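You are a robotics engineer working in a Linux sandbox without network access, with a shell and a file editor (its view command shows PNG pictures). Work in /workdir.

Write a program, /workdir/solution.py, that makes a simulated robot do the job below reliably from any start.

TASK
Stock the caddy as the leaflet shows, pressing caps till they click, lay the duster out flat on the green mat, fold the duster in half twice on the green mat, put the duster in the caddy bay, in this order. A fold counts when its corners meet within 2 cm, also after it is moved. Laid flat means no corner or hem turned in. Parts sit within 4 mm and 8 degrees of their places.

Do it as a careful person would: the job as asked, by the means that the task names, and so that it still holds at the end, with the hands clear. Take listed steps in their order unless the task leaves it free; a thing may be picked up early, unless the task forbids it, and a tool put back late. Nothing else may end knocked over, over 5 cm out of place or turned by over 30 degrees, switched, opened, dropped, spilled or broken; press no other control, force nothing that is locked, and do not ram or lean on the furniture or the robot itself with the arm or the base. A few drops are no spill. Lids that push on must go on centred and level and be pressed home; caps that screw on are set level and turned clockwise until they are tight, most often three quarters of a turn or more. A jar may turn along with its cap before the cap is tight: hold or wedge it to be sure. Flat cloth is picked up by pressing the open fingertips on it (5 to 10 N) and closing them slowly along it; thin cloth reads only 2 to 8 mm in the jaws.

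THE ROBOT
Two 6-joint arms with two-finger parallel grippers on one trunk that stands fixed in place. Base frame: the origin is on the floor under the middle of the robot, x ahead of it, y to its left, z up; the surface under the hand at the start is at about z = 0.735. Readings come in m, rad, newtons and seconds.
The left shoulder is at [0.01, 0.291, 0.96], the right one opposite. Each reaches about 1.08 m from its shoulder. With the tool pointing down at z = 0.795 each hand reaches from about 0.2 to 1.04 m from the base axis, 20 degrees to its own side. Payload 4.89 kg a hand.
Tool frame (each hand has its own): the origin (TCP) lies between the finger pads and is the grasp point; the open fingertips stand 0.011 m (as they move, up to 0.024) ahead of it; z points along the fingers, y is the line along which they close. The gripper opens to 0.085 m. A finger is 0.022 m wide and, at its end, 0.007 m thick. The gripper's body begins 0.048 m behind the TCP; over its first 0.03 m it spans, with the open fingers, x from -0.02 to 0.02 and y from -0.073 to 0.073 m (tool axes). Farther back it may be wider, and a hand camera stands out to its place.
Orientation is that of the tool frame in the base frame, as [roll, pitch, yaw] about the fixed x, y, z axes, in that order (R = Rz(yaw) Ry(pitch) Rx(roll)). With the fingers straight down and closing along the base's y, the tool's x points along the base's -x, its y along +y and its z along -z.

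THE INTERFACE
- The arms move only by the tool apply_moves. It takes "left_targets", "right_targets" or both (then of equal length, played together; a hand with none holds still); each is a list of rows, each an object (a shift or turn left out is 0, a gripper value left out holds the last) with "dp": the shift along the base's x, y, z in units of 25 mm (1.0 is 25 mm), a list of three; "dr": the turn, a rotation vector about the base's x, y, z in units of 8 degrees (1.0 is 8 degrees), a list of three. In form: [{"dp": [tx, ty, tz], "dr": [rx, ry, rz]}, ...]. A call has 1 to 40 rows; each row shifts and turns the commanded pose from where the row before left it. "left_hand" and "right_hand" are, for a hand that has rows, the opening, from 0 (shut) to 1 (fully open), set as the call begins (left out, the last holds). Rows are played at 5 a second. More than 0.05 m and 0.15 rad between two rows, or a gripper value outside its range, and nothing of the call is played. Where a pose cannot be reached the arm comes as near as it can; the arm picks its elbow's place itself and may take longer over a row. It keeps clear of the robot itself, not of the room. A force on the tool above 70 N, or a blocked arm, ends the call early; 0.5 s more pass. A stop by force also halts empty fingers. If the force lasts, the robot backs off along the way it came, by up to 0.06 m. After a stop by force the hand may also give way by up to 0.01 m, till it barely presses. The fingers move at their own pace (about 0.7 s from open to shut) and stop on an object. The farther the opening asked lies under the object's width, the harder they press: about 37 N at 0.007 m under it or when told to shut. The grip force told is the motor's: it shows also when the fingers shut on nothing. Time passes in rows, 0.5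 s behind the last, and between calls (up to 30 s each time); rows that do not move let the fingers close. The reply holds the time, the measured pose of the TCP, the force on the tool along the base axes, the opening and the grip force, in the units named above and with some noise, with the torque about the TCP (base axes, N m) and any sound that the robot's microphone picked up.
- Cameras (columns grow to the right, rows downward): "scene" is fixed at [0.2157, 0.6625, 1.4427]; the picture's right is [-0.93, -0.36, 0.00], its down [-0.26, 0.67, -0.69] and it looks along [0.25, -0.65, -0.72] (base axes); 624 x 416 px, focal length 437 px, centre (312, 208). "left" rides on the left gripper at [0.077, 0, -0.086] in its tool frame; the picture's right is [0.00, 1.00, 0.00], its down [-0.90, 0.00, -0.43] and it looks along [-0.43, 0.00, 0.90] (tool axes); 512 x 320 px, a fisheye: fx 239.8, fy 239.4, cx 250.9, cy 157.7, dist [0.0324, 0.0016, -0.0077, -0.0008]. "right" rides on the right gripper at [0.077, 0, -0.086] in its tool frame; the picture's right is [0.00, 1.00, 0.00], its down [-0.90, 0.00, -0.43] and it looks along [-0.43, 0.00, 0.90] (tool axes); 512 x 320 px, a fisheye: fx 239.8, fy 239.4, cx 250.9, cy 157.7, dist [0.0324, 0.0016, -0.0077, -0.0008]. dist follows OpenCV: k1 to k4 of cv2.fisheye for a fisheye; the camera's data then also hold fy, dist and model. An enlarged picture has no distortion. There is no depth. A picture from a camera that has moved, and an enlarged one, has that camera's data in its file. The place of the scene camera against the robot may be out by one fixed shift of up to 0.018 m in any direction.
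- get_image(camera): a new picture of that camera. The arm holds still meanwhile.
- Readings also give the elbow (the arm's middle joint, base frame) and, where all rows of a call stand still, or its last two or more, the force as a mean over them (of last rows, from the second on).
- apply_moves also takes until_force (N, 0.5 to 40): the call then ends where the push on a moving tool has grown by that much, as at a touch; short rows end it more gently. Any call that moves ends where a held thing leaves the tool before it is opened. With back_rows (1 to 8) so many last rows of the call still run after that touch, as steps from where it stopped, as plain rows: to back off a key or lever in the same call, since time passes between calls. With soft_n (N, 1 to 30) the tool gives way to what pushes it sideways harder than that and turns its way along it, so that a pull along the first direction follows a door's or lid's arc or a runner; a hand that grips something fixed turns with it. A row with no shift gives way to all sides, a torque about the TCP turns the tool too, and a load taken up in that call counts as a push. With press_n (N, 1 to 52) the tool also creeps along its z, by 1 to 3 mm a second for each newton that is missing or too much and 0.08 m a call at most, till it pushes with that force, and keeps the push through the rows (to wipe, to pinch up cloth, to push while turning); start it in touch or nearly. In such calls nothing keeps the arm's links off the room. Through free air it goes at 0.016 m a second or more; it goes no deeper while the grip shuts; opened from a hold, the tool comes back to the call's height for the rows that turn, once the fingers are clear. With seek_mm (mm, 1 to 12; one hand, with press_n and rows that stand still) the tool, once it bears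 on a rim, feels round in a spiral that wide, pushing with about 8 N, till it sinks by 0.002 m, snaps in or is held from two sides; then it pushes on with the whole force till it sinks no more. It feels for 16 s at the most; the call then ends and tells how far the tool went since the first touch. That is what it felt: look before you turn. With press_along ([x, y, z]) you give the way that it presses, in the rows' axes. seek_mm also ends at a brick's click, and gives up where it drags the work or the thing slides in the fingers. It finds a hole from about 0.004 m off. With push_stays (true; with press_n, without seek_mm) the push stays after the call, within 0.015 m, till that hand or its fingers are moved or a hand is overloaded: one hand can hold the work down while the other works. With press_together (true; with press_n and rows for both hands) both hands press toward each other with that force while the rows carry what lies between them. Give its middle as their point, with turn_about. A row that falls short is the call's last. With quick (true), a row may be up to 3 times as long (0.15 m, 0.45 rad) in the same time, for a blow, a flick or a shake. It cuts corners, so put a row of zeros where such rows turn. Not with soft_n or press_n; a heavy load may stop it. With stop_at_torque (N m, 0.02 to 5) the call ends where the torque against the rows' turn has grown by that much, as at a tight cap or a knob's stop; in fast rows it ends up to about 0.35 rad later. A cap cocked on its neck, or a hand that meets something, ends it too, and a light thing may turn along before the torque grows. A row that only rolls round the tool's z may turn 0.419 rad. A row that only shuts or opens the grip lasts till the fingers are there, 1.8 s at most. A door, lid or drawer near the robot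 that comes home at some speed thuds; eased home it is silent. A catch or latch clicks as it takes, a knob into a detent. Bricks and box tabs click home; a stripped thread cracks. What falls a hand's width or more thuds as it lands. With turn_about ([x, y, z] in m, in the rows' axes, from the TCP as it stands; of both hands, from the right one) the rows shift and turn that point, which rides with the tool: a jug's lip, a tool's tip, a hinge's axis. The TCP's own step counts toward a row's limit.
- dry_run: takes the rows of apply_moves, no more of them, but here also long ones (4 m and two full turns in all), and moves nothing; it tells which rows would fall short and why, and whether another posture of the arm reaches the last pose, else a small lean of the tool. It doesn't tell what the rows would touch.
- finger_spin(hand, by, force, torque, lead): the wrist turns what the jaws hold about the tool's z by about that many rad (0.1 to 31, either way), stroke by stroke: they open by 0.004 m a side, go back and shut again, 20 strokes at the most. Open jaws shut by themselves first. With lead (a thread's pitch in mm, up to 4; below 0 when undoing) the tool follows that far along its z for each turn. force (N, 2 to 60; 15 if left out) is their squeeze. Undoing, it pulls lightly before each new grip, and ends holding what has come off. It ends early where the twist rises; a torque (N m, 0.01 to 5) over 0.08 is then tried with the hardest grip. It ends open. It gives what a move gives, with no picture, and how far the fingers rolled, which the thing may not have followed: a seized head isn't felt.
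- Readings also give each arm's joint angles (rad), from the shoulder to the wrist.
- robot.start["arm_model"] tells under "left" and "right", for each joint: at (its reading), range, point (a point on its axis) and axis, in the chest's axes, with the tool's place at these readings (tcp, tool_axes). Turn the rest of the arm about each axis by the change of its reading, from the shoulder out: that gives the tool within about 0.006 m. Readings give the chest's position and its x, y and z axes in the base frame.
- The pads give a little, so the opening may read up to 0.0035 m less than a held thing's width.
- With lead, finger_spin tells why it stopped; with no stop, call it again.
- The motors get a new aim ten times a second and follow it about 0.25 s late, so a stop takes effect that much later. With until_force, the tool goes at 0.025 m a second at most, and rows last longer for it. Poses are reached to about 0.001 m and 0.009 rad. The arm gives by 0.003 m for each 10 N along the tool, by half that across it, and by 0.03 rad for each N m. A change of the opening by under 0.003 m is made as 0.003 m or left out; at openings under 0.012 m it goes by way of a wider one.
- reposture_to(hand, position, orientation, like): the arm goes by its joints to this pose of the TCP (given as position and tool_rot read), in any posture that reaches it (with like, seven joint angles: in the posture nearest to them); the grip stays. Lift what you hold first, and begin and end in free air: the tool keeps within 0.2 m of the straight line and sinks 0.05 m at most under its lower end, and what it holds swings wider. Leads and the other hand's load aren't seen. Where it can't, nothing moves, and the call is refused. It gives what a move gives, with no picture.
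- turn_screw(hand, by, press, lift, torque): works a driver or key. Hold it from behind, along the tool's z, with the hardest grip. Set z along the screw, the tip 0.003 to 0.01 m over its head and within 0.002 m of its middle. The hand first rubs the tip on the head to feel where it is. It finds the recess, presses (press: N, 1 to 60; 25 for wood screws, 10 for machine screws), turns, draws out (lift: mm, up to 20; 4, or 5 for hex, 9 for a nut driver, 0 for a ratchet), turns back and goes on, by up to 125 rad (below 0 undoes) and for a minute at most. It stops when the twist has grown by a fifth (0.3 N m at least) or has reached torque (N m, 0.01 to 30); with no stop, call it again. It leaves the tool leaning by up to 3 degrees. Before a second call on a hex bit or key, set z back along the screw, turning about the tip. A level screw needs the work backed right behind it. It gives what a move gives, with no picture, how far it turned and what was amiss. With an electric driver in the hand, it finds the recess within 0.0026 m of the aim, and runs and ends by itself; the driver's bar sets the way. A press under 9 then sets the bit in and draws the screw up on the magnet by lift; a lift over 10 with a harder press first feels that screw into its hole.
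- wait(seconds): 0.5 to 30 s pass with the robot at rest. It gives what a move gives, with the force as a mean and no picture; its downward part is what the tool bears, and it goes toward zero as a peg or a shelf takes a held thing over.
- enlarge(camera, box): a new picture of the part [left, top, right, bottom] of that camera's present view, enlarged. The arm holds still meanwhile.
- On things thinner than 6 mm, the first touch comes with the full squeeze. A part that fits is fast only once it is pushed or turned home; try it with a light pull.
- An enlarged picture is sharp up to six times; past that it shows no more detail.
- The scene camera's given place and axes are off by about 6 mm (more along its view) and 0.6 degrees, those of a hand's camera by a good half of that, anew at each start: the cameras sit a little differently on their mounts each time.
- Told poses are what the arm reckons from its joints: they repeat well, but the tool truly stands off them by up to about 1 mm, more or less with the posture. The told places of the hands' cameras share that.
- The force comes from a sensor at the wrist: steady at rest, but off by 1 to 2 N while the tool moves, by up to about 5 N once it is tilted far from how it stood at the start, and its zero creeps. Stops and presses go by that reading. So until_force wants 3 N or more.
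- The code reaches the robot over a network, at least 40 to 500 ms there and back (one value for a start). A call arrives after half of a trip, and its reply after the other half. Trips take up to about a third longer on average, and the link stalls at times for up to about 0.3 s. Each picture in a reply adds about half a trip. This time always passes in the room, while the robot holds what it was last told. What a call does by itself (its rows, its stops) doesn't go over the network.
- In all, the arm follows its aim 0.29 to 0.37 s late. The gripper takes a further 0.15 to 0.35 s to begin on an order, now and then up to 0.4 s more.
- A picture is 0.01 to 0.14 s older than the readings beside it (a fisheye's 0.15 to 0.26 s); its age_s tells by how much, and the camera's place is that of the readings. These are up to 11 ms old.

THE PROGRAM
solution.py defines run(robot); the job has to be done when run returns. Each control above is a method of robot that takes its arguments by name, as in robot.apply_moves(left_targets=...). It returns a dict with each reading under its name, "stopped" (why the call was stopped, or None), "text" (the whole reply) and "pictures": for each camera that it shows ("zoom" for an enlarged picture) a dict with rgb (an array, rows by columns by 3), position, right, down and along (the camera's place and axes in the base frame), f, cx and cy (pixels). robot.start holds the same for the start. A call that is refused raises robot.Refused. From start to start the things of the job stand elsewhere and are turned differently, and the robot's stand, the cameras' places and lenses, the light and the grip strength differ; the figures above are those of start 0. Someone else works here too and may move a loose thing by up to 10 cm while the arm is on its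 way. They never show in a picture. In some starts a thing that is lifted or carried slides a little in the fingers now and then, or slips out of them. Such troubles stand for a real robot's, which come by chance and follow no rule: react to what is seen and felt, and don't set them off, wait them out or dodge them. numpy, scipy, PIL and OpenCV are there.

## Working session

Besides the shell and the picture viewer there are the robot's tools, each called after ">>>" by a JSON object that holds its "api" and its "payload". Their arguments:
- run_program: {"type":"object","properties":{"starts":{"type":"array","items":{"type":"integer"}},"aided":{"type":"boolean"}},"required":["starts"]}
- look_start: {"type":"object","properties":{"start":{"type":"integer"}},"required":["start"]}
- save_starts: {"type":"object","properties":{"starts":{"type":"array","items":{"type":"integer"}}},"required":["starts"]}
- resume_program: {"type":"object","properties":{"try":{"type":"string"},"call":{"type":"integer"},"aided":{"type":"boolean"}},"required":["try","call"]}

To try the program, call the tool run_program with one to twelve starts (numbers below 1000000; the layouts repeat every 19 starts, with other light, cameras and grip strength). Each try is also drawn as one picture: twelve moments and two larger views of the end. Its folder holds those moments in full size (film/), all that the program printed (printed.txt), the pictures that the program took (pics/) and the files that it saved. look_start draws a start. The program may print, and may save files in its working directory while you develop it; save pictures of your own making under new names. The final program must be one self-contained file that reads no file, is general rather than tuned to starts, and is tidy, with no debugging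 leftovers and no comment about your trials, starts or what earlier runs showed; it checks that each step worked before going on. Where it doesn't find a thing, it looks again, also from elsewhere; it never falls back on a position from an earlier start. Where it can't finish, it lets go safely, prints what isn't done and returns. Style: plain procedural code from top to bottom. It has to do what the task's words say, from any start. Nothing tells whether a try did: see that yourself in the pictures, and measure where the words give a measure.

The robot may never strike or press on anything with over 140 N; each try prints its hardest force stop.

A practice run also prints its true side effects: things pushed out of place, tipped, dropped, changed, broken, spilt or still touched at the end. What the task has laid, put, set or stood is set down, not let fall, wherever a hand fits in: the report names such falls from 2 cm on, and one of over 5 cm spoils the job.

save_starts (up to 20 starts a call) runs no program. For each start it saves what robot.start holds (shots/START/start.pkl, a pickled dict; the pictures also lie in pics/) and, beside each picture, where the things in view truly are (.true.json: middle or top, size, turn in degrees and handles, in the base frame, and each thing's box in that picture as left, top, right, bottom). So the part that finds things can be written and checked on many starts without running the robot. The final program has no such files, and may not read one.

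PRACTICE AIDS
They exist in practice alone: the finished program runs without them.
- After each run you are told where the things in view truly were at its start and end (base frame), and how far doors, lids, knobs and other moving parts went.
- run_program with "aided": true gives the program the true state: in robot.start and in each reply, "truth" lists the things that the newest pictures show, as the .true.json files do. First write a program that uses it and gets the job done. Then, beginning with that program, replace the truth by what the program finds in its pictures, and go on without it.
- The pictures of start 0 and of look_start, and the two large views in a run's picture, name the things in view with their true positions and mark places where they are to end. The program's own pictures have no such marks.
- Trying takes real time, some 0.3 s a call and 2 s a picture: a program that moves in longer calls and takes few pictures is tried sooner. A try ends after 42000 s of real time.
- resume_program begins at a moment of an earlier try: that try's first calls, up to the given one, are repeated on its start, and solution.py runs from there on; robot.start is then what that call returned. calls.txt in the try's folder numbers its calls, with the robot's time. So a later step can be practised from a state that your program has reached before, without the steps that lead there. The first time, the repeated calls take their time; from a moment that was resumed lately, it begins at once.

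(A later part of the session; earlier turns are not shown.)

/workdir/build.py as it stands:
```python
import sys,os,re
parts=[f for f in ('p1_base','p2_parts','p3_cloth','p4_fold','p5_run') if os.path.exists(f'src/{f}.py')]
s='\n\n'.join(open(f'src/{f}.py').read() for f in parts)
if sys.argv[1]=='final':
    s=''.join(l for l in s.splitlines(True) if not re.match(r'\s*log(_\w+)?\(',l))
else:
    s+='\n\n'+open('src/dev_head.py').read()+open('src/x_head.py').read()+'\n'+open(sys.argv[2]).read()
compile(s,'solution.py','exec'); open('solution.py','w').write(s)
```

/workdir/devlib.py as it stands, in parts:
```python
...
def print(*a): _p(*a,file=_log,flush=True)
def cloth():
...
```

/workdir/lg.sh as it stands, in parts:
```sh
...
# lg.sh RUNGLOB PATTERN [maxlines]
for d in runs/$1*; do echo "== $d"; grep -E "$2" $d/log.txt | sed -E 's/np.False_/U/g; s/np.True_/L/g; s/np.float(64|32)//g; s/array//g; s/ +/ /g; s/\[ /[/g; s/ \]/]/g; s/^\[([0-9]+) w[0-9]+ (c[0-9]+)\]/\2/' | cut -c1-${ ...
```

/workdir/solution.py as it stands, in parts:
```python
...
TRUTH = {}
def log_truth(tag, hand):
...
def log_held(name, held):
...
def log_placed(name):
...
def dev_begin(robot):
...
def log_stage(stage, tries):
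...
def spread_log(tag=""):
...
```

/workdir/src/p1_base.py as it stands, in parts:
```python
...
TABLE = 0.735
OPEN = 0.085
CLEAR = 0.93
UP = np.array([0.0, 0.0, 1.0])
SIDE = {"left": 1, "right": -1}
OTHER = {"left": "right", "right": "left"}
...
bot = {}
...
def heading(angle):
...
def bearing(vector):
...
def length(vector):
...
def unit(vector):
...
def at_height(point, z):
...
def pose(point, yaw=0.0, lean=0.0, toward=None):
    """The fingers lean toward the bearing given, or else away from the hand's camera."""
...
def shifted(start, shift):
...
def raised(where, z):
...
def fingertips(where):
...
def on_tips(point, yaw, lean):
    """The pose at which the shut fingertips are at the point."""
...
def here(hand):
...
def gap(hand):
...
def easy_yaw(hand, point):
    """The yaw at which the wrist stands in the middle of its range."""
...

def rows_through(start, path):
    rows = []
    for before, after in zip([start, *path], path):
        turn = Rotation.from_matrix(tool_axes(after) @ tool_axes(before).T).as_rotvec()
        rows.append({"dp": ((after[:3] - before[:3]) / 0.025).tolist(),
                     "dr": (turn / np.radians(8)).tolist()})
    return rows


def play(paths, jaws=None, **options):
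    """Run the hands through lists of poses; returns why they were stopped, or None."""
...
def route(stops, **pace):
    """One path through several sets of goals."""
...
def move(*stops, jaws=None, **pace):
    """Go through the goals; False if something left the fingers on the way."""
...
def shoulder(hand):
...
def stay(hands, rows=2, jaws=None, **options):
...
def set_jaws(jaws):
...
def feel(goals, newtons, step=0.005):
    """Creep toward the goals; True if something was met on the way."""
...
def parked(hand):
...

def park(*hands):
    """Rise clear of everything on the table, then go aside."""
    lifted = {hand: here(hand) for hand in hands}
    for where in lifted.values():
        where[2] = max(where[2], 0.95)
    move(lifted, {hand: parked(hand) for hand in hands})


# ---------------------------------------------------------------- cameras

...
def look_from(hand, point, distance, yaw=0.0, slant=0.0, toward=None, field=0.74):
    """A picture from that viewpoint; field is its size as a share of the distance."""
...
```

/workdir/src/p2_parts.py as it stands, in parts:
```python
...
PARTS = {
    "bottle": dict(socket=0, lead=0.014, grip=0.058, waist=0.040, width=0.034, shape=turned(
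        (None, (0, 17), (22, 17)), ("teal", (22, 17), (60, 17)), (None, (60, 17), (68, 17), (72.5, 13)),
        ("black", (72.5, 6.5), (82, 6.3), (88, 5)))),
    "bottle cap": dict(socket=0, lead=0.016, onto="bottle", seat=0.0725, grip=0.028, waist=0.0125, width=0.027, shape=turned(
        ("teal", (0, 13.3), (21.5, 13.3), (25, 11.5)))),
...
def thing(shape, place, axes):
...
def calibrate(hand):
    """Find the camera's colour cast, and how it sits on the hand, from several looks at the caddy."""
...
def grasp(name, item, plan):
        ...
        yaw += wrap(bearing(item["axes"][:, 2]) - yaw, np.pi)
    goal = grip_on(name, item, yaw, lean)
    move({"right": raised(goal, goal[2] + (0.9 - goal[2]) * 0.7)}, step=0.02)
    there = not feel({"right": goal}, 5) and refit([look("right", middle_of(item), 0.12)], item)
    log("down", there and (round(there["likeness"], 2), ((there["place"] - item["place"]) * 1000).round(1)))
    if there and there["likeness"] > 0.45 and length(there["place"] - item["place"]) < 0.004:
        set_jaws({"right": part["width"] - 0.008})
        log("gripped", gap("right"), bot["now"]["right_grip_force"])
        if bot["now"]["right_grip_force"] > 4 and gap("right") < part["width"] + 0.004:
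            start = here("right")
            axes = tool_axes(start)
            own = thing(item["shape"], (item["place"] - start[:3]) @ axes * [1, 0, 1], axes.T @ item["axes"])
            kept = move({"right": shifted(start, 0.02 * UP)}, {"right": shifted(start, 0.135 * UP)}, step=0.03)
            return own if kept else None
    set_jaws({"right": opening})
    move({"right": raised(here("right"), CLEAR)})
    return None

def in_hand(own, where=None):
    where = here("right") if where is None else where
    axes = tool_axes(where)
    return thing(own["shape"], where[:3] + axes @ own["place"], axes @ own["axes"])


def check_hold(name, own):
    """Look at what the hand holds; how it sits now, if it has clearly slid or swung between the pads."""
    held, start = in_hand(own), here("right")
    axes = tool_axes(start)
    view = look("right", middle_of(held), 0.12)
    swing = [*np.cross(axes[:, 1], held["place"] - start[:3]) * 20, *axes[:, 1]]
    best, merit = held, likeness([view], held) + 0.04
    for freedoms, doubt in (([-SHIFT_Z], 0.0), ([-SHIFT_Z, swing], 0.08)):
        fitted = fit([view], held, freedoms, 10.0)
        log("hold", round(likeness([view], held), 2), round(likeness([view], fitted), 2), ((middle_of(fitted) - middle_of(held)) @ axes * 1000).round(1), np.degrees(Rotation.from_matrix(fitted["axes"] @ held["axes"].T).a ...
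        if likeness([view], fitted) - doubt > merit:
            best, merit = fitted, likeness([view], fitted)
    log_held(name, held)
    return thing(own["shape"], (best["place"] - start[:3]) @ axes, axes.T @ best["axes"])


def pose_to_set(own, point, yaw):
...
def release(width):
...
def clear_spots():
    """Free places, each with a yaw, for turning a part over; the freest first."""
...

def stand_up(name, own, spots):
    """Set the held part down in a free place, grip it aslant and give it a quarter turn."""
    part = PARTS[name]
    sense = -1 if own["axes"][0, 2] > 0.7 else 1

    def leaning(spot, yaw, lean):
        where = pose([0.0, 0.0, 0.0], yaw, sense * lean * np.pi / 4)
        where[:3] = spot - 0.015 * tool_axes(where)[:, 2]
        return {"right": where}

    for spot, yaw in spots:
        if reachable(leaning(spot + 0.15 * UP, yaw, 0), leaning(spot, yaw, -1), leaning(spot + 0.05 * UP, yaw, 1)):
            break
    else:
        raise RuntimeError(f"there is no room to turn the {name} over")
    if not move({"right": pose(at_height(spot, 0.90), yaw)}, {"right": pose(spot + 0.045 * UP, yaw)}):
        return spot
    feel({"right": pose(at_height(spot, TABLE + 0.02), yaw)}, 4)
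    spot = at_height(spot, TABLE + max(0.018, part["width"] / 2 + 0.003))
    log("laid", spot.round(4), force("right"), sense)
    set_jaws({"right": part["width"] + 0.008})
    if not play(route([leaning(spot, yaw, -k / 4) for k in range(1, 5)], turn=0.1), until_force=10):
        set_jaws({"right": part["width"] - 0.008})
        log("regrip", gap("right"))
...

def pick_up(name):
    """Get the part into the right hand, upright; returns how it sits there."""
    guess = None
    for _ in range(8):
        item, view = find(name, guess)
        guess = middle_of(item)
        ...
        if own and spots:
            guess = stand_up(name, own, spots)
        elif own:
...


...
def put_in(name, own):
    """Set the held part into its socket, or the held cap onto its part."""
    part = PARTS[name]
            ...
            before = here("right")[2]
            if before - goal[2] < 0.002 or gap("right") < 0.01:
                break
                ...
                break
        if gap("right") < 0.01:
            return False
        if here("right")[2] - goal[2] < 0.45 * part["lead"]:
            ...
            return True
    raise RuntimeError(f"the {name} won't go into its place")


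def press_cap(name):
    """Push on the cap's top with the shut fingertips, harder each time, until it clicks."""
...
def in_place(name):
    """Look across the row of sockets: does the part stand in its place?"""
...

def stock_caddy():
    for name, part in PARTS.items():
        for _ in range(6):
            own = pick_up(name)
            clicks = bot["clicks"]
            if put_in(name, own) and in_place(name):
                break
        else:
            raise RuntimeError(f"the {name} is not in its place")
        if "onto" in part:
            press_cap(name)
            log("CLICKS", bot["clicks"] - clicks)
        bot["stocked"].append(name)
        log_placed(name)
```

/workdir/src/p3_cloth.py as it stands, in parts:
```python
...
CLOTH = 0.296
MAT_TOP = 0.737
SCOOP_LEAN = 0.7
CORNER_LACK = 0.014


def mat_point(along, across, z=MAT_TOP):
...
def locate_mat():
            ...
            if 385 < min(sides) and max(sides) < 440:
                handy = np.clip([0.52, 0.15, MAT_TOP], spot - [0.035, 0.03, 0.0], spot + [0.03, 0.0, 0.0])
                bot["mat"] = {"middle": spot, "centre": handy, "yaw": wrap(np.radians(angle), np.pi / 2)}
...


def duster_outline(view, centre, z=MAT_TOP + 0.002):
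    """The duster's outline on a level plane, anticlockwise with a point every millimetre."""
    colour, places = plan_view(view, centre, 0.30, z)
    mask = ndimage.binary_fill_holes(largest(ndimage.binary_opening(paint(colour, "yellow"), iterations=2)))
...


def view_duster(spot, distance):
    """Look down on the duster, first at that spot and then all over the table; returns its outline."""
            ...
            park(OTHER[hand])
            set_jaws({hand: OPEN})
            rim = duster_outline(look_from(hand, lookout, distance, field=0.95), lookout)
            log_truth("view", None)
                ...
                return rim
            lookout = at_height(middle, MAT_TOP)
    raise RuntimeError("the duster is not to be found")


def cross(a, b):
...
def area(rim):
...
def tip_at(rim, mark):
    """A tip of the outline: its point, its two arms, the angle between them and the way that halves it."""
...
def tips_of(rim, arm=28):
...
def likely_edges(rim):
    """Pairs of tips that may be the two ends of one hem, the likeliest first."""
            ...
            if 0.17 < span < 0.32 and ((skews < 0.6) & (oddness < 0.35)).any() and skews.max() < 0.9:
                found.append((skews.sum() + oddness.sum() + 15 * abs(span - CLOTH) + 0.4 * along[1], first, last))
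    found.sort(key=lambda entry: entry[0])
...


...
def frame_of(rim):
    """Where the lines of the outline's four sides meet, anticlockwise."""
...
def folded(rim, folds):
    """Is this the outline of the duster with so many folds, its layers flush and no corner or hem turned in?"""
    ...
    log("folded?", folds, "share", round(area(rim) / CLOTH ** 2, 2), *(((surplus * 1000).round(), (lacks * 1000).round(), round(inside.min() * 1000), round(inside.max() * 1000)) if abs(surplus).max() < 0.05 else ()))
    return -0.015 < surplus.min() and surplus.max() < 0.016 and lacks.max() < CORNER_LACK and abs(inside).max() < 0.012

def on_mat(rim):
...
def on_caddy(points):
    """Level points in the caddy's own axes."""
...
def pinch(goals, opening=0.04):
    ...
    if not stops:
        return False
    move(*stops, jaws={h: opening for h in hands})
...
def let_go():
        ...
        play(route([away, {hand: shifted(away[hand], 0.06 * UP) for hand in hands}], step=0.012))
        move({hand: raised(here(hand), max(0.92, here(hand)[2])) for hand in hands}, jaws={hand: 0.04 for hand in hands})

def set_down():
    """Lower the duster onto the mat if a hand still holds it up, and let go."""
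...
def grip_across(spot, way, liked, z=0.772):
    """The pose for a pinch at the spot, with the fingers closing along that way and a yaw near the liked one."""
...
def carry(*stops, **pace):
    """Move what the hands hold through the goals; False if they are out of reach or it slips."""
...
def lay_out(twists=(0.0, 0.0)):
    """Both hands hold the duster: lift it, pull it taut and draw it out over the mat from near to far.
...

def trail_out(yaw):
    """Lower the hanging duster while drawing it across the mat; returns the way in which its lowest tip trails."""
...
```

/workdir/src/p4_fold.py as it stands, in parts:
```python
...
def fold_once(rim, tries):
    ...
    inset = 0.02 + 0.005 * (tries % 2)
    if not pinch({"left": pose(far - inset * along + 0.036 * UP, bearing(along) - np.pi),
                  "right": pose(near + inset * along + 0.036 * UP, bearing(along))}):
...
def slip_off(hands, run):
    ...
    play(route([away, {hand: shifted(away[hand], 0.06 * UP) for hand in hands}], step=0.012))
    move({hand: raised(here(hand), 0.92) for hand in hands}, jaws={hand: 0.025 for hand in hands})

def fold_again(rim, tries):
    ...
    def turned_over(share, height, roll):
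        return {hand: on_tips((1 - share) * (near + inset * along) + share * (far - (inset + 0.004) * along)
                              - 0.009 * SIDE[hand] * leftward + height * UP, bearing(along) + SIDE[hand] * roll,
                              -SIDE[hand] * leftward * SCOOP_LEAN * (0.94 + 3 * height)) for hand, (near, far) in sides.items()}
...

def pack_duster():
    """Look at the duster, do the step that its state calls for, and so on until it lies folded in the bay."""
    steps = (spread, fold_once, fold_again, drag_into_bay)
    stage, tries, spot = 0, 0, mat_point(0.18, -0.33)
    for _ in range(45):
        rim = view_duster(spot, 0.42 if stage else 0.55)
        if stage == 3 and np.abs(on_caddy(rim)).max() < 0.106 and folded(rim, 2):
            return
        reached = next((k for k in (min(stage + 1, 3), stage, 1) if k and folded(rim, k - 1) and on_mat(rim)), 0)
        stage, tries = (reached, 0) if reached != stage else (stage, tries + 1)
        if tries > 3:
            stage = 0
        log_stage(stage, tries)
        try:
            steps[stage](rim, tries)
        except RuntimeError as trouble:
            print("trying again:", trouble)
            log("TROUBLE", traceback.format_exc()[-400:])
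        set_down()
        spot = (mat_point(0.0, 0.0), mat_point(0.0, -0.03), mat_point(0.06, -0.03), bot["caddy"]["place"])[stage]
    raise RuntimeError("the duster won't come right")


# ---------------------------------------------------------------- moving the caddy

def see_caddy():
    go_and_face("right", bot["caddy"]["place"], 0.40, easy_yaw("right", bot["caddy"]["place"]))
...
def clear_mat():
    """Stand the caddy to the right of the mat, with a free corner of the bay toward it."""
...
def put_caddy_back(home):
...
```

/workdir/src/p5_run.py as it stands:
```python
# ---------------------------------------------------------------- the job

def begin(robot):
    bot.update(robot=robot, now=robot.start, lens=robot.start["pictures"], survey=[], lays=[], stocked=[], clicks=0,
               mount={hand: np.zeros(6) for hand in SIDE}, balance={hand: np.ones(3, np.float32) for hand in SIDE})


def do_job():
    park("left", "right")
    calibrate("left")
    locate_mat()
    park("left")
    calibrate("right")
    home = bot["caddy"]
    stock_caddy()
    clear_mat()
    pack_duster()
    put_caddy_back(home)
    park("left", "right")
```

View /workdir/v/b.png

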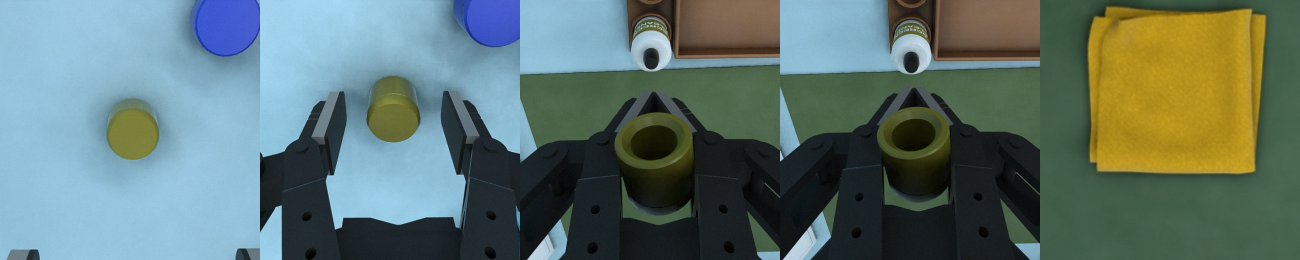

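```bash
cd /workdir && cp src/p3_cloth.py old/p3_054.py && cp src/p2_parts.py old/p2_054.py && python3 - <<'E'
def sub(s,a,b,new):
    i=s.index(a); j=s.index(b,i) if b else len(s); return s[:i]+new+s[j:]
def rep(s,a,b):
    assert s.count(a)==1,(a,s.count(a)); return s.replace(a,b)
# ---------------- base
p='src/p1_base.py'; s=open(p).read()
s=sub(s,"def park(*hands):","# ---------------------------------------------------------------- cameras",'''def park(*hands):
    """Rise clear of everything on the table, then go aside."""
    hands = [hand for hand in hands if length(here(hand) - parked(hand)) > 0.03]
    if hands:
        move({hand: raised(here(hand), max(0.95, here(hand)[2])) for hand in hands}, {hand: parked(hand) for hand in hands})


''')
s=rep(s,"def rows_through(",'''def wrist_spared(hand, where, turn):
    """The grip, or the same one with the hand half a turn round if its wrist would come to its end during the turn."""
    off = where[3] + turn / 2 - easy_yaw(hand, where)
    if abs(off) + abs(turn) / 2 < 2.5 or abs(off) < np.pi / 2:
        return where
    return np.array([*where[:3], where[3] - np.pi * np.sign(off), *where[4:]])


def rows_through(''')
open(p,'w').write(s)
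# ---------------- parts
p='src/p2_parts.py'; s=open(p).read()
s=rep(s,'''def in_hand(own, where=None):''','''def holds_part():
    return bot["now"]["right_grip_force"] > 4 and gap("right") > 0.012


def in_hand(own, where=None):''')
s=rep(s,'''if bot["now"]["right_grip_force"] > 4 and gap("right") < part["width"] + 0.004:''','''if holds_part() and gap("right") < part["width"] + 0.004:''')
s=rep(s,'''    """Look at what the hand holds; how it sits now, if it has clearly slid or swung between the pads."""''','''    """Look whether the held part has slid or swung between the pads; how it sits now, or None if that is unclear."""''')
s=rep(s,'''    log_held(name, held)
    return thing(''','''    log_held(name, held)
    if merit < 0.52:
        return None
    return thing(''')
s=rep(s,'''def stand_up(name, own, spots):
    """Set the held part down in a free place, grip it aslant and give it a quarter turn."""''','''def set_aside(name, own, spots, turn_over):
    """Set the held part down in a free place; to turn it over, grip it again aslant and give it a quarter turn."""''')
s=rep(s,'f"there is no room to turn the {name} over"','f"there is no room to set the {name} down"')
s=rep(s,'''{"right": pose(spot + 0.045 * UP, yaw)}):''','''{"right": pose(spot + 0.075 * UP, yaw)}):''')
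s=rep(s,'''    if not play(route([leaning(spot, yaw, -k / 4)''','''    if turn_over and not play(route([leaning(spot, yaw, -k / 4)''')
s=rep(s,'''def pick_up(name):''','''def pick_up(name, guess):''')
s=rep(s,'''    guess = None
    for _ in range(8):
        item, view''','''    for _ in range(8):
        item, view''')
s=rep(s,"guess = stand_up(name, own, spots)","guess = set_aside(name, own, spots, True)")
s=rep(s,'''    """Set the held part into its socket, or the held cap onto its part."""''','''    """Set the held part into its socket, or the held cap onto its part; False if it is lost or won't go in."""''')
s=rep(s,'''< 0.002 or gap("right") < 0.01:''','''< 0.002 or not holds_part():''')
s=rep(s,'''        if gap("right") < 0.01:
            return False''','''        if not holds_part():
            return False''')
s=rep(s,'''    raise RuntimeError(f"the {name} won't go into its place")''','''    return False''')
s=sub(s,"def stock_caddy():",None,'''def stock_caddy():
    for name, part in PARTS.items():
        guess = None
        for _ in range(8):
            own = pick_up(name, guess)
            clicks = bot["clicks"]
            if put_in(name, own) and in_place(name):
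                break
            guess = set_aside(name, own, clear_spots(), "onto" in part) if holds_part() else None
        else:
            raise RuntimeError(f"the {name} won't go into its place")
        for _ in range(3 if "onto" in part else 0):
            press_cap(name)
            log("CLICKS", bot["clicks"] - clicks)
            if bot["clicks"] > clicks or not in_place(name):
                break
        if "onto" in part and bot["clicks"] == clicks:
            print(f"not done: the {name} did not click")
        bot["stocked"].append(name)
        log_placed(name)
''')
open(p,'w').write(s)
# ---------------- cloth
p='src/p3_cloth.py'; s=open(p).read()
s=rep(s,"CORNER_LACK = 0.014\n","")
s=rep(s,"spot - [0.035, 0.03, 0.0], spot + [0.03, 0.0, 0.0])","spot - [0.03, 0.018, 0.0], spot + [0.025, 0.0, 0.0])")
s=rep(s,'''def duster_outline(view, centre, z=MAT_TOP + 0.002):''','''def duster_outline(view, centre):''')
s=rep(s,"plan_view(view, centre, 0.30, z)","plan_view(view, centre, 0.30, centre[2] + 0.002)")
s=rep(s,'''            set_jaws({hand: OPEN})
            rim =''','''            if gap(hand) < OPEN - 0.005:
                set_jaws({hand: OPEN})
            rim =''')
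s=rep(s,"lookout = at_height(middle, MAT_TOP)","lookout = at_height(middle, spot[2])")
s=rep(s,"+ 0.4 * along[1], first, last))","+ along @ [0.1, 0.4], first, last))")
s=rep(s,'''    return -0.015 < surplus.min() and surplus.max() < 0.016 and lacks.max() < CORNER_LACK and abs(inside).max() < 0.012''',
'''    return abs(surplus).max() < 0.016 and lacks.max() < (0.014 if folds else 0.009) and abs(inside).max() < 0.012''')
s=rep(s,'''        move({hand: raised(here(hand), max(0.92, here(hand)[2])) for hand in hands}, jaws={hand: 0.04 for hand in hands})''',
'''        play(route([{hand: raised(here(hand), max(0.90, here(hand)[2])) for hand in hands}]))''')
s=sub(s,"def trail_out(",None,'''def trail_way():
    return heading(bot["mat"]["yaw"] + 1.21)


def trail_out(*course):
    """Hang the duster over the mat and lower it, so that its lowest tip trails; each stop is a run, a height and a lean."""
    start = here("right")
    for back in (0.0, 0.05, 0.10):
        top, *lower = (on_tips(mat_point(0.0, 0.0, MAT_TOP + height) + max(run - back, -0.28) * trail_way(), start[3], lean * trail_way())
                       for run, height, lean in course)
        risen = pose(at_height(0.7 * start + 0.3 * top, top[2] + 0.06), start[3], 0.5, bearing(top[:3] - shoulder("right")))
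        stops = within_reach(*({"right": where} for where in (shifted(start, 0.12 * UP), risen, top, *lower)))
        if stops:
            return move(*stops[:3], step=0.035, ease=0.8) and not stay(["right"], 3) and move(*stops[3:], step=0.02)
    return False


def open_by_trailing(rim, tries):
    """Hang the duster up by a tip and trail it. If it hangs long, take its other end too and lay it out between the hands."""
    middle = rim.mean(0)
    liked = trail_way()[:2] * (0.5 if bot["lays"] else 0.0)
    tips = sorted(tips_of(rim), key=lambda tip: 0.06 * abs(tip["angle"] - np.pi / 2) - length(tip["point"] - middle) - tip["point"] @ liked)
    outer = [(tip["point"] + 0.028 * tip["inward"], tip["inward"]) for tip in tips]
    inner = [(point + share * (middle - point), middle - point) for share in (0.7, 0.35) for point in rim[::60]]
    spots = [entry for group, count in ((outer, 2), (inner, 1)) for entry in
             [(spot, way) for spot, way in group if clear_of_caddy(spot) and length(spot - shoulder("right")[:2]) < 0.91][:count]]
    if not spots:
        park("right")
        if clear_of_caddy(middle) and pinch({"left": grip_across(middle, heading(tries), easy_yaw("left", middle), 0.81)}):
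            carry({"left": shifted(here("left"), 0.25 * UP)}, step=0.03)
        return "missed"
    park("left")
    spot, way = spots[tries % len(spots)]
    if not (pinch({"right": grip_across(spot, way, easy_yaw("right", spot), 0.81)})
            and trail_out((0.12, 0.385, 0.7), (-0.15, 0.255, 0.5), (-0.24, 0.17, 0.4))):
        return "missed"
    set_jaws({"left": OPEN})
    rim = duster_outline(look_from("left", mat_point(0.0, -0.03), 0.42, -0.9, field=0.9), mat_point(0.0, -0.03))
    log_truth("trails", "right")
    end = rim is not None and tip_at(rim, np.argmax(rim @ trail_way()[:2]))
    if (end and (end["point"] - fingertips(here("right"))[:2]) @ trail_way()[:2] > 0.17
            and pinch({"left": grip_across(end["point"] + 0.026 * end["inward"], end["inward"], -0.6, 0.79)})):
        lay_out()
        return "trailed"
    park("left")
    trail_out((0.12, 0.29, 0.6), (-0.16, 0.14, 0.5), (-0.25, 0.03, 0.4))
    return "dragged"


def lay_by_edge(first, last, depth):
    """Pinch the duster at both ends of a hem and lay it out; False if the hands can't get at them.

    With a depth, square corners are pinched that much farther in, where only the top layer comes up."""
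    along = unit(last["point"] - first["point"])
    turns_over = along @ heading(1.2)[:2] < 0
    tips = dict(zip(SIDE, (first, last) if turns_over else (last, first)))
    facing = bearing(tips["left"]["point"] - tips["right"]["point"]) - np.pi / 2
    twists = (np.pi / 4, np.pi / 2) if turns_over else (-np.pi / 4, 0.0)
    deeper = {hand: depth * (abs(tip["angle"] - np.pi / 2) < 0.35) for hand, tip in tips.items()}
    grips = {hand: wrist_spared(hand, grip_across(tip["point"] + (0.02 + deeper[hand]) * tip["inward"], tip["inward"],
                                                  facing - SIDE[hand] * (np.pi / 2 + twists[0])),
                                bot["mat"]["yaw"] - facing + SIDE[hand] * max(twists, key=abs)) for hand, tip in tips.items()}
    if (length(grips["left"][:2] - grips["right"][:2]) < 0.17
            or not within_reach({h: raised(grips[h], 0.90) for h in SIDE}, grips, level_pads=True)):
        return False
    log("edge lay", "flip" if turns_over else "same", list(deeper.values()), [round(grips[h][3], 1) for h in SIDE])
    if pinch(grips, 0.046) and not any(deeper[hand] and gap(hand) > 0.0033 for hand in SIDE):
        lay_out(twists)
    return True


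def touch_down(hand, grip, opening):
    """Set the open fingertips on the cloth; False if the place is out of reach."""
    stops = within_reach({hand: raised(grip, 0.88)}, {hand: grip}, level_pads=True)
    if stops:
        move(*stops, jaws={hand: opening})
        feel({hand: raised(here(hand), 0.752)}, 3)
    return bool(stops)


def draw_out(hand, tip, out, lack):
    """One fingertip pins the cloth while the other, pressing on the corner's tip, opens and draws it out."""
    if touch_down(hand, grip_across(tip - 0.024 * out, out, -SIDE[hand] * 0.6, 0.785), 0.036):
        stay([hand], 2, press_n=5)
        start = here(hand)
        for run in np.linspace(0.0, lack + 0.002, 2 + int(lack / 0.007))[1:]:
            play({hand: [raised(shifted(start, run / 2 * out), here(hand)[2])]}, {hand: 0.036 + run}, press_n=5)
        move({hand: raised(here(hand), 0.79)}, step=0.008)
        move({hand: raised(here(hand), 0.88)})


def wipe_out(hand, tip, out, lack):
    """Stroke a corner that lies turned in outward, with a pad just clear of the flat cloth."""
    behind = max(0.027, lack + 0.006)
    if touch_down(hand, grip_across(tip - (behind - 0.03) * out, out, -SIDE[hand] * 0.6, 0.785), 0.06):
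        low = shifted(here(hand), 0.0065 * UP)
        end = shifted(low, (behind + lack + 0.003) * out)
        play(route([{hand: low}, {hand: end}, {hand: raised(end, 0.79)}], step=0.008))
        play(route([{hand: raised(end, 0.88)}]))


def smooth_corners(rim):
    """Where the duster lies square but for its corners, smooth those; False if it doesn't, or if that has stopped helping."""
    frame = frame_of(rim)
    outs = unit(frame - frame.mean(0))
    lacks = (frame * outs).sum(1) - (rim @ outs.T).max(0)
    if (np.abs(length(frame - np.roll(frame, 1, axis=0)) - CLOTH).max() > 0.016 or not 0.006 < lacks.max() < 0.05
            or in_a_row("smoothed") and lacks.sum() > bot["lack"] - 0.003):
        return False
    bot["lack"] = lacks.sum()
    for out, lack in sorted(zip(outs[lacks > 0.005], lacks[lacks > 0.005]), key=lambda entry: entry[1]):
        hand = "left" if out[1] > 0 else "right"
        reach = rim @ out
        pointed = np.ptp(cross(out, rim[reach > reach.max() - 0.004])) < 0.012 + 0.8 * lack and lack < 0.023
        log("corner", hand, round(lack, 3), round(np.ptp(cross(out, rim[reach > reach.max() - 0.004])), 3), "draw" if pointed else "wipe")
        park(OTHER[hand])
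        (draw_out if pointed else wipe_out)(hand, at_height(rim[reach > reach.max() - 0.002].mean(0) + 0.001 * out, MAT_TOP),
                                            at_height(out, 0.0), lack)
        if not pointed:
            break
    return True


def in_a_row(name):
    """How many of the latest steps with the duster went by that name."""
    return next((k for k, past in enumerate(reversed(bot["lays"])) if past != name), len(bot["lays"]))


def spread(rim):
    """Take one step toward a duster that lies flat, the finest that its state allows; returns that step's name."""
    share = area(rim) / CLOTH ** 2
    if share > 0.85 and on_mat(rim) and smooth_corners(rim):
        return "smoothed"
    depth = (0.014, 0.038, 0.026)[in_a_row("laid") % 3] if share < 0.66 else 0.0
    if share > (0.33 if in_a_row("laid") < 4 else 0.8) and any(lay_by_edge(*edge, depth) for edge in likely_edges(rim)):
        return "laid"
    return open_by_trailing(rim, in_a_row("missed") + in_a_row("dragged") // 3)
''')
open(p,'w').write(s)
# ---------------- fold
p='src/p4_fold.py'; s=open(p).read()
s=rep(s,"0.036 * UP, bearing(along) - np.pi),","0.036 * UP, bearing(along)),")
s=rep(s,'''    move({hand: raised(here(hand), 0.92) for hand in hands}, jaws={hand: 0.025 for hand in hands})''','''    play(route([{hand: raised(here(hand), CLEAR) for hand in hands}]))''')
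s=rep(s,"- 0.009 * SIDE[hand] * leftward + height * UP","- (0.001 + 0.007 * SIDE[hand]) * leftward + height * UP")
s=sub(s,"def pack_duster():","# ---------------------------------------------------------------- moving the caddy",'''def pack_duster():
    """Look at the duster, do the step that its state calls for, and so on until it lies folded in the bay."""
    stage, tries, spot = 0, 0, mat_point(0.18, -0.33)
    for _ in range(70):
        rim = view_duster(at_height(spot, MAT_TOP + 0.004 * stage), 0.42 if stage > 1 else 0.55)
        if stage == 3 and np.abs(on_caddy(rim)).max() < 0.106 and folded(rim, 2):
            return
        reached = next((k for k in sorted({min(stage + 1, 3), stage, 1} - {0}, reverse=True) if folded(rim, k - 1) and on_mat(rim)), 0)
        stage, tries = (reached, 0) if reached != stage else (stage, tries + 1)
        if tries > 3:
            stage = 0
        log_stage(stage, tries)
        try:
            if stage:
                (fold_once, fold_again, drag_into_bay)[stage - 1](rim, tries)
            bot["lays"].append("folded" if stage else spread(rim))
        except RuntimeError as trouble:
            print("trying again:", trouble)
            log("TROUBLE", traceback.format_exc()[-400:])
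            bot["lays"].append("missed")
        set_down()
        spot = (mat_point(0.0, 0.0), mat_point(0.0, -0.03), mat_point(0.06, -0.03), bot["caddy"]["place"])[stage]
    raise RuntimeError("the duster won't come right")


''')
open(p,'w').write(s)
open('src/p5_run.py','w').write('''# ---------------------------------------------------------------- the job

def give_up():
    """Set down whatever the hands hold and take them away."""
    try:
        if holds_part():
            over = pose(mat_point(-0.05, -0.02, CLEAR))
            move({"right": raised(here("right"), CLEAR)}, {"right": over})
            feel({"right": raised(over, TABLE + 0.02)}, 4)
            release(gap("right"))
        elif len(bot["stocked"]) == len(PARTS):
            set_down()
        park("left", "right")
    except (RuntimeError, bot["robot"].Refused) as trouble:
        print("the hands are not clear:", trouble)


def do_job(to_do):
    park("left", "right")
    calibrate("left")
    locate_mat()
    park("left")
    calibrate("right")
    stock_caddy()
    to_do[:1], home = [], bot["caddy"]
    to_do.append("put the caddy back")
    clear_mat()
    pack_duster()
    to_do.pop(0)
    put_caddy_back(home)
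    to_do.pop(0)
    park("left", "right")


def run(robot):
    bot.update(robot=robot, now=robot.start, lens=robot.start["pictures"], survey=[], lays=[], stocked=[], clicks=0,
               mount={hand: np.zeros(6) for hand in SIDE}, balance={hand: np.ones(3, np.float32) for hand in SIDE})
    to_do = ["stock the caddy", "lay the duster flat, fold it twice and put it in the bay"]
    try:
        do_job(to_do)
    except (RuntimeError, robot.Refused) as trouble:
        print("not done:", "; ".join(to_do), "-", trouble)
        give_up()
''')
E
cat > src/m_full.py <<'E'
def run(robot):
    robot = dev_begin(robot); bot["most"] = 13
    try:
        do_job([1, 2]); log("DONE")
    except KeyError as e:
        log("FAILED", repr(e))
    except Exception:
        log("FAILED", traceback.format_exc()[-600:])
    if TRUTH: robot.get_image(camera="scene"); spread_log()
E
python3 build.py dev src/m_full.py; python3 - <<'E'
# offline check of the corner rule and of the edge grips on the saved plan views
import numpy as np,cv2,os
os.chdir('/tmp'); src=open('/workdir/solution.py').read(); exec(src)
def log(*a): print(*a,end=' | ')
def log_picture(*a): pass
def park(*a): pass
def draw_out(*a): pass
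def wipe_out(*a): pass
def within_reach(*a,**k): return a
def pinch(*a): return False
def clear_of_caddy(p): return True
bot.update(lays=[],mat=dict(yaw=0.1,centre=np.array([.55,.2,.737]),middle=np.array([.55,.2,.737])))
for r,n in (('16',566),('16',652),('16',664),('16',688),('16',730),('3',696),('3',708),('3',806),('3',830),('10',497),('10',885),('13',530),('13',601),('3',511),('6',497),('6',921)):
    im=cv2.imread(f'/workdir/runs/054_start{r}/plan_{n}.png')[...,::-1].astype(np.float32)
    def plan_view(view,c,half,z,cell=0.001):
        st=np.arange(half,-half,-cell); x,y=np.meshgrid(c[0]+st,c[1]+st,indexing='ij'); return im,np.stack([x,y,x*0+z],-1)
    rim=duster_outline(None,np.array([.55,.2,.737])); print('\n',r,n,end=' ')
    if area(rim)>.07: smooth_corners(rim)
    else:
        L=log; log=lambda *a:0; e=likely_edges(rim); log=lambda *a: print(*[np.round(x,3).tolist() if isinstance(x,list) else x for x in a],end=' | '); [lay_by_edge(*x,0.014) for x in e]; log=L
E
```

```text
 16 566 corner right 0.006 0.011 draw | corner left 0.009 0.017 draw | 
 16 652 corner right 0.007 0.012 draw | corner left 0.012 0.017 draw | corner right 0.024 0.028 wipe | 
 16 664 corner right 0.007 0.012 draw | corner left 0.012 0.016 draw | corner right 0.017 0.01 draw | 
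 16 688 corner right 0.006 0.011 draw | corner left 0.012 0.017 draw | corner right 0.022 0.036 wipe | 
 16 730 corner left 0.011 0.014 draw | corner right 0.012 0.017 draw | 
 3 696 corner right 0.013 0.013 draw | corner left 0.015 0.021 draw | 
 3 708 corner left 0.007 0.019 wipe | 
 3 806 corner left 0.018 0.026 wipe | 
 3 830 corner left 0.014 0.033 wipe | 
 10 497 corner left 0.005 0.017 wipe | 
 10 885 corner right 0.009 0.011 draw | corner left 0.015 0.019 draw | corner right 0.017 0.02 draw | 
 13 530 edge lay flip [0.014, 0.014] [-0.0, 1.9] | edge lay flip [0.014, 0.0] [-1.3, 0.7] | 
 13 601 edge lay flip [0.0, 0.014] [-0.3, 1.8] | edge lay flip [0.014, 0.014] [-1.4, 3.0] | 
 3 511 edge lay flip [0.0, 0.014] [-0.3, 1.6] | edge lay flip [0.014, 0.0] [-1.5, 1.0] | 
 6 497 edge lay flip [0.0, 0.014] [-0.4, 1.7] | edge lay flip [0.014, 0.0] [-1.4, 0.5] | 
 6 921 edge lay flip [0.014, 0.0] [-1.5, 0.8] | edge lay flip [0.0, 0.014] [-0.1, 1.6] | 
```

```bash
cd /workdir && cat > ed.py <<'E'
def sub(s,a,b,new):
    i=s.index(a); j=s.index(b,i) if b else len(s); return s[:i]+new+s[j:]
def rep(s,a,b):
    assert s.count(a)==1,(a,s.count(a)); return s.replace(a,b)
E
python3 - <<'E'
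from ed import *
p='src/p3_cloth.py'; s=open(p).read()
s=sub(s,"    for out, lack in sorted(zip(outs[lacks > 0.005]","    return True\n\n\ndef in_a_row",'''    fronts = [rim[rim @ out > (rim @ out).max() - 0.004] for out in outs]
    blunt = [lack > 0.023 or lack > 0.011 and np.ptp(cross(out, front)) > 0.025 for out, lack, front in zip(outs, lacks, fronts)]
    for k in sorted(np.flatnonzero(lacks > 0.005), key=lambda k: (blunt[k], outs[k, 1])):
        hand = "left" if outs[k, 1] > 0 else "right"
        log("corner", hand, round(lacks[k], 3), "wipe" if blunt[k] else "draw")
        park(OTHER[hand])
        tip = at_height(fronts[k].mean(0) + 0.0017 * outs[k], MAT_TOP)
        if blunt[k]:
            wipe_out(hand, tip, at_height(outs[k], 0.0), lacks[k])
            break
        draw_out(hand, tip, at_height(outs[k], 0.0), lacks[k])
''')
s=rep(s,"def lay_by_edge(first, last, depth):","def lay_by_edge(first, last, middle, depth):")
s=rep(s,"With a depth, square corners are pinched that much farther in, where only the top layer comes up.","A corner close to the middle is pinched farther in by the depth, where only the top layer comes up.")
s=rep(s,'''depth * (abs(tip["angle"] - np.pi / 2) < 0.35)''','''depth * (length(tip["point"] - middle) < 0.185)''')
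s=rep(s,"lay_by_edge(*edge, depth)","lay_by_edge(*edge, rim.mean(0), depth)")
open(p,'w').write(s)
E
python3 build.py dev src/m_full.py
cat > steps.sh <<'E'
#!/bin/bash
# steps.sh RUNPREFIX : one line per start with the duster steps
for d in runs/$1*; do echo -n "${d##*start}: "; python3 - $d <<'P'
import sys,re
out=[];share=''
for l in open(sys.argv[1]+'/log.txt'):
    m=re.match(r'\[(\d+) w(\d+) c(\d+)\] (.*)',l)
    if not m: continue
    t=re.sub(r'np\.float64\(([^)]*)\)',r'\1',m[4]); w=t.split(); last=m
    if t.startswith('folded?'): share=w[3].lstrip('0')
    elif w[0]=='STAGE': out.append(f"|c{m[3]} {share} S{w[1]}")
    elif w[0]=='pinched': out.append('p'+','.join(str(round(float(x)*1e4)) for x in re.findall(r'\[([0-9., ]+)\]',t)[0].split(',')))
    elif w[0]=='span': out.append('sp'+w[1][2:])
    elif w[0]=='edge': out.append(w[2])
    elif w[0]=='corner': out.append(w[3][0]+str(round(float(w[2])*1e3)))
    elif w[0]=='scooped': out.append('s'+w[1][0].upper()+str(round(float(w[-1])*1e4)))
    elif w[0] in('STOP','TROUBLE','DONE','FAILED'): out.append(w[0]+m[3])
    elif w[0]=='SPREAD': out.append('SPREAD'+w[1])
print(' '.join(out),f"t{last[1]} w{int(last[2])//60}m")
P
done
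E
chmod +x steps.sh
```

```text
(no output)
```

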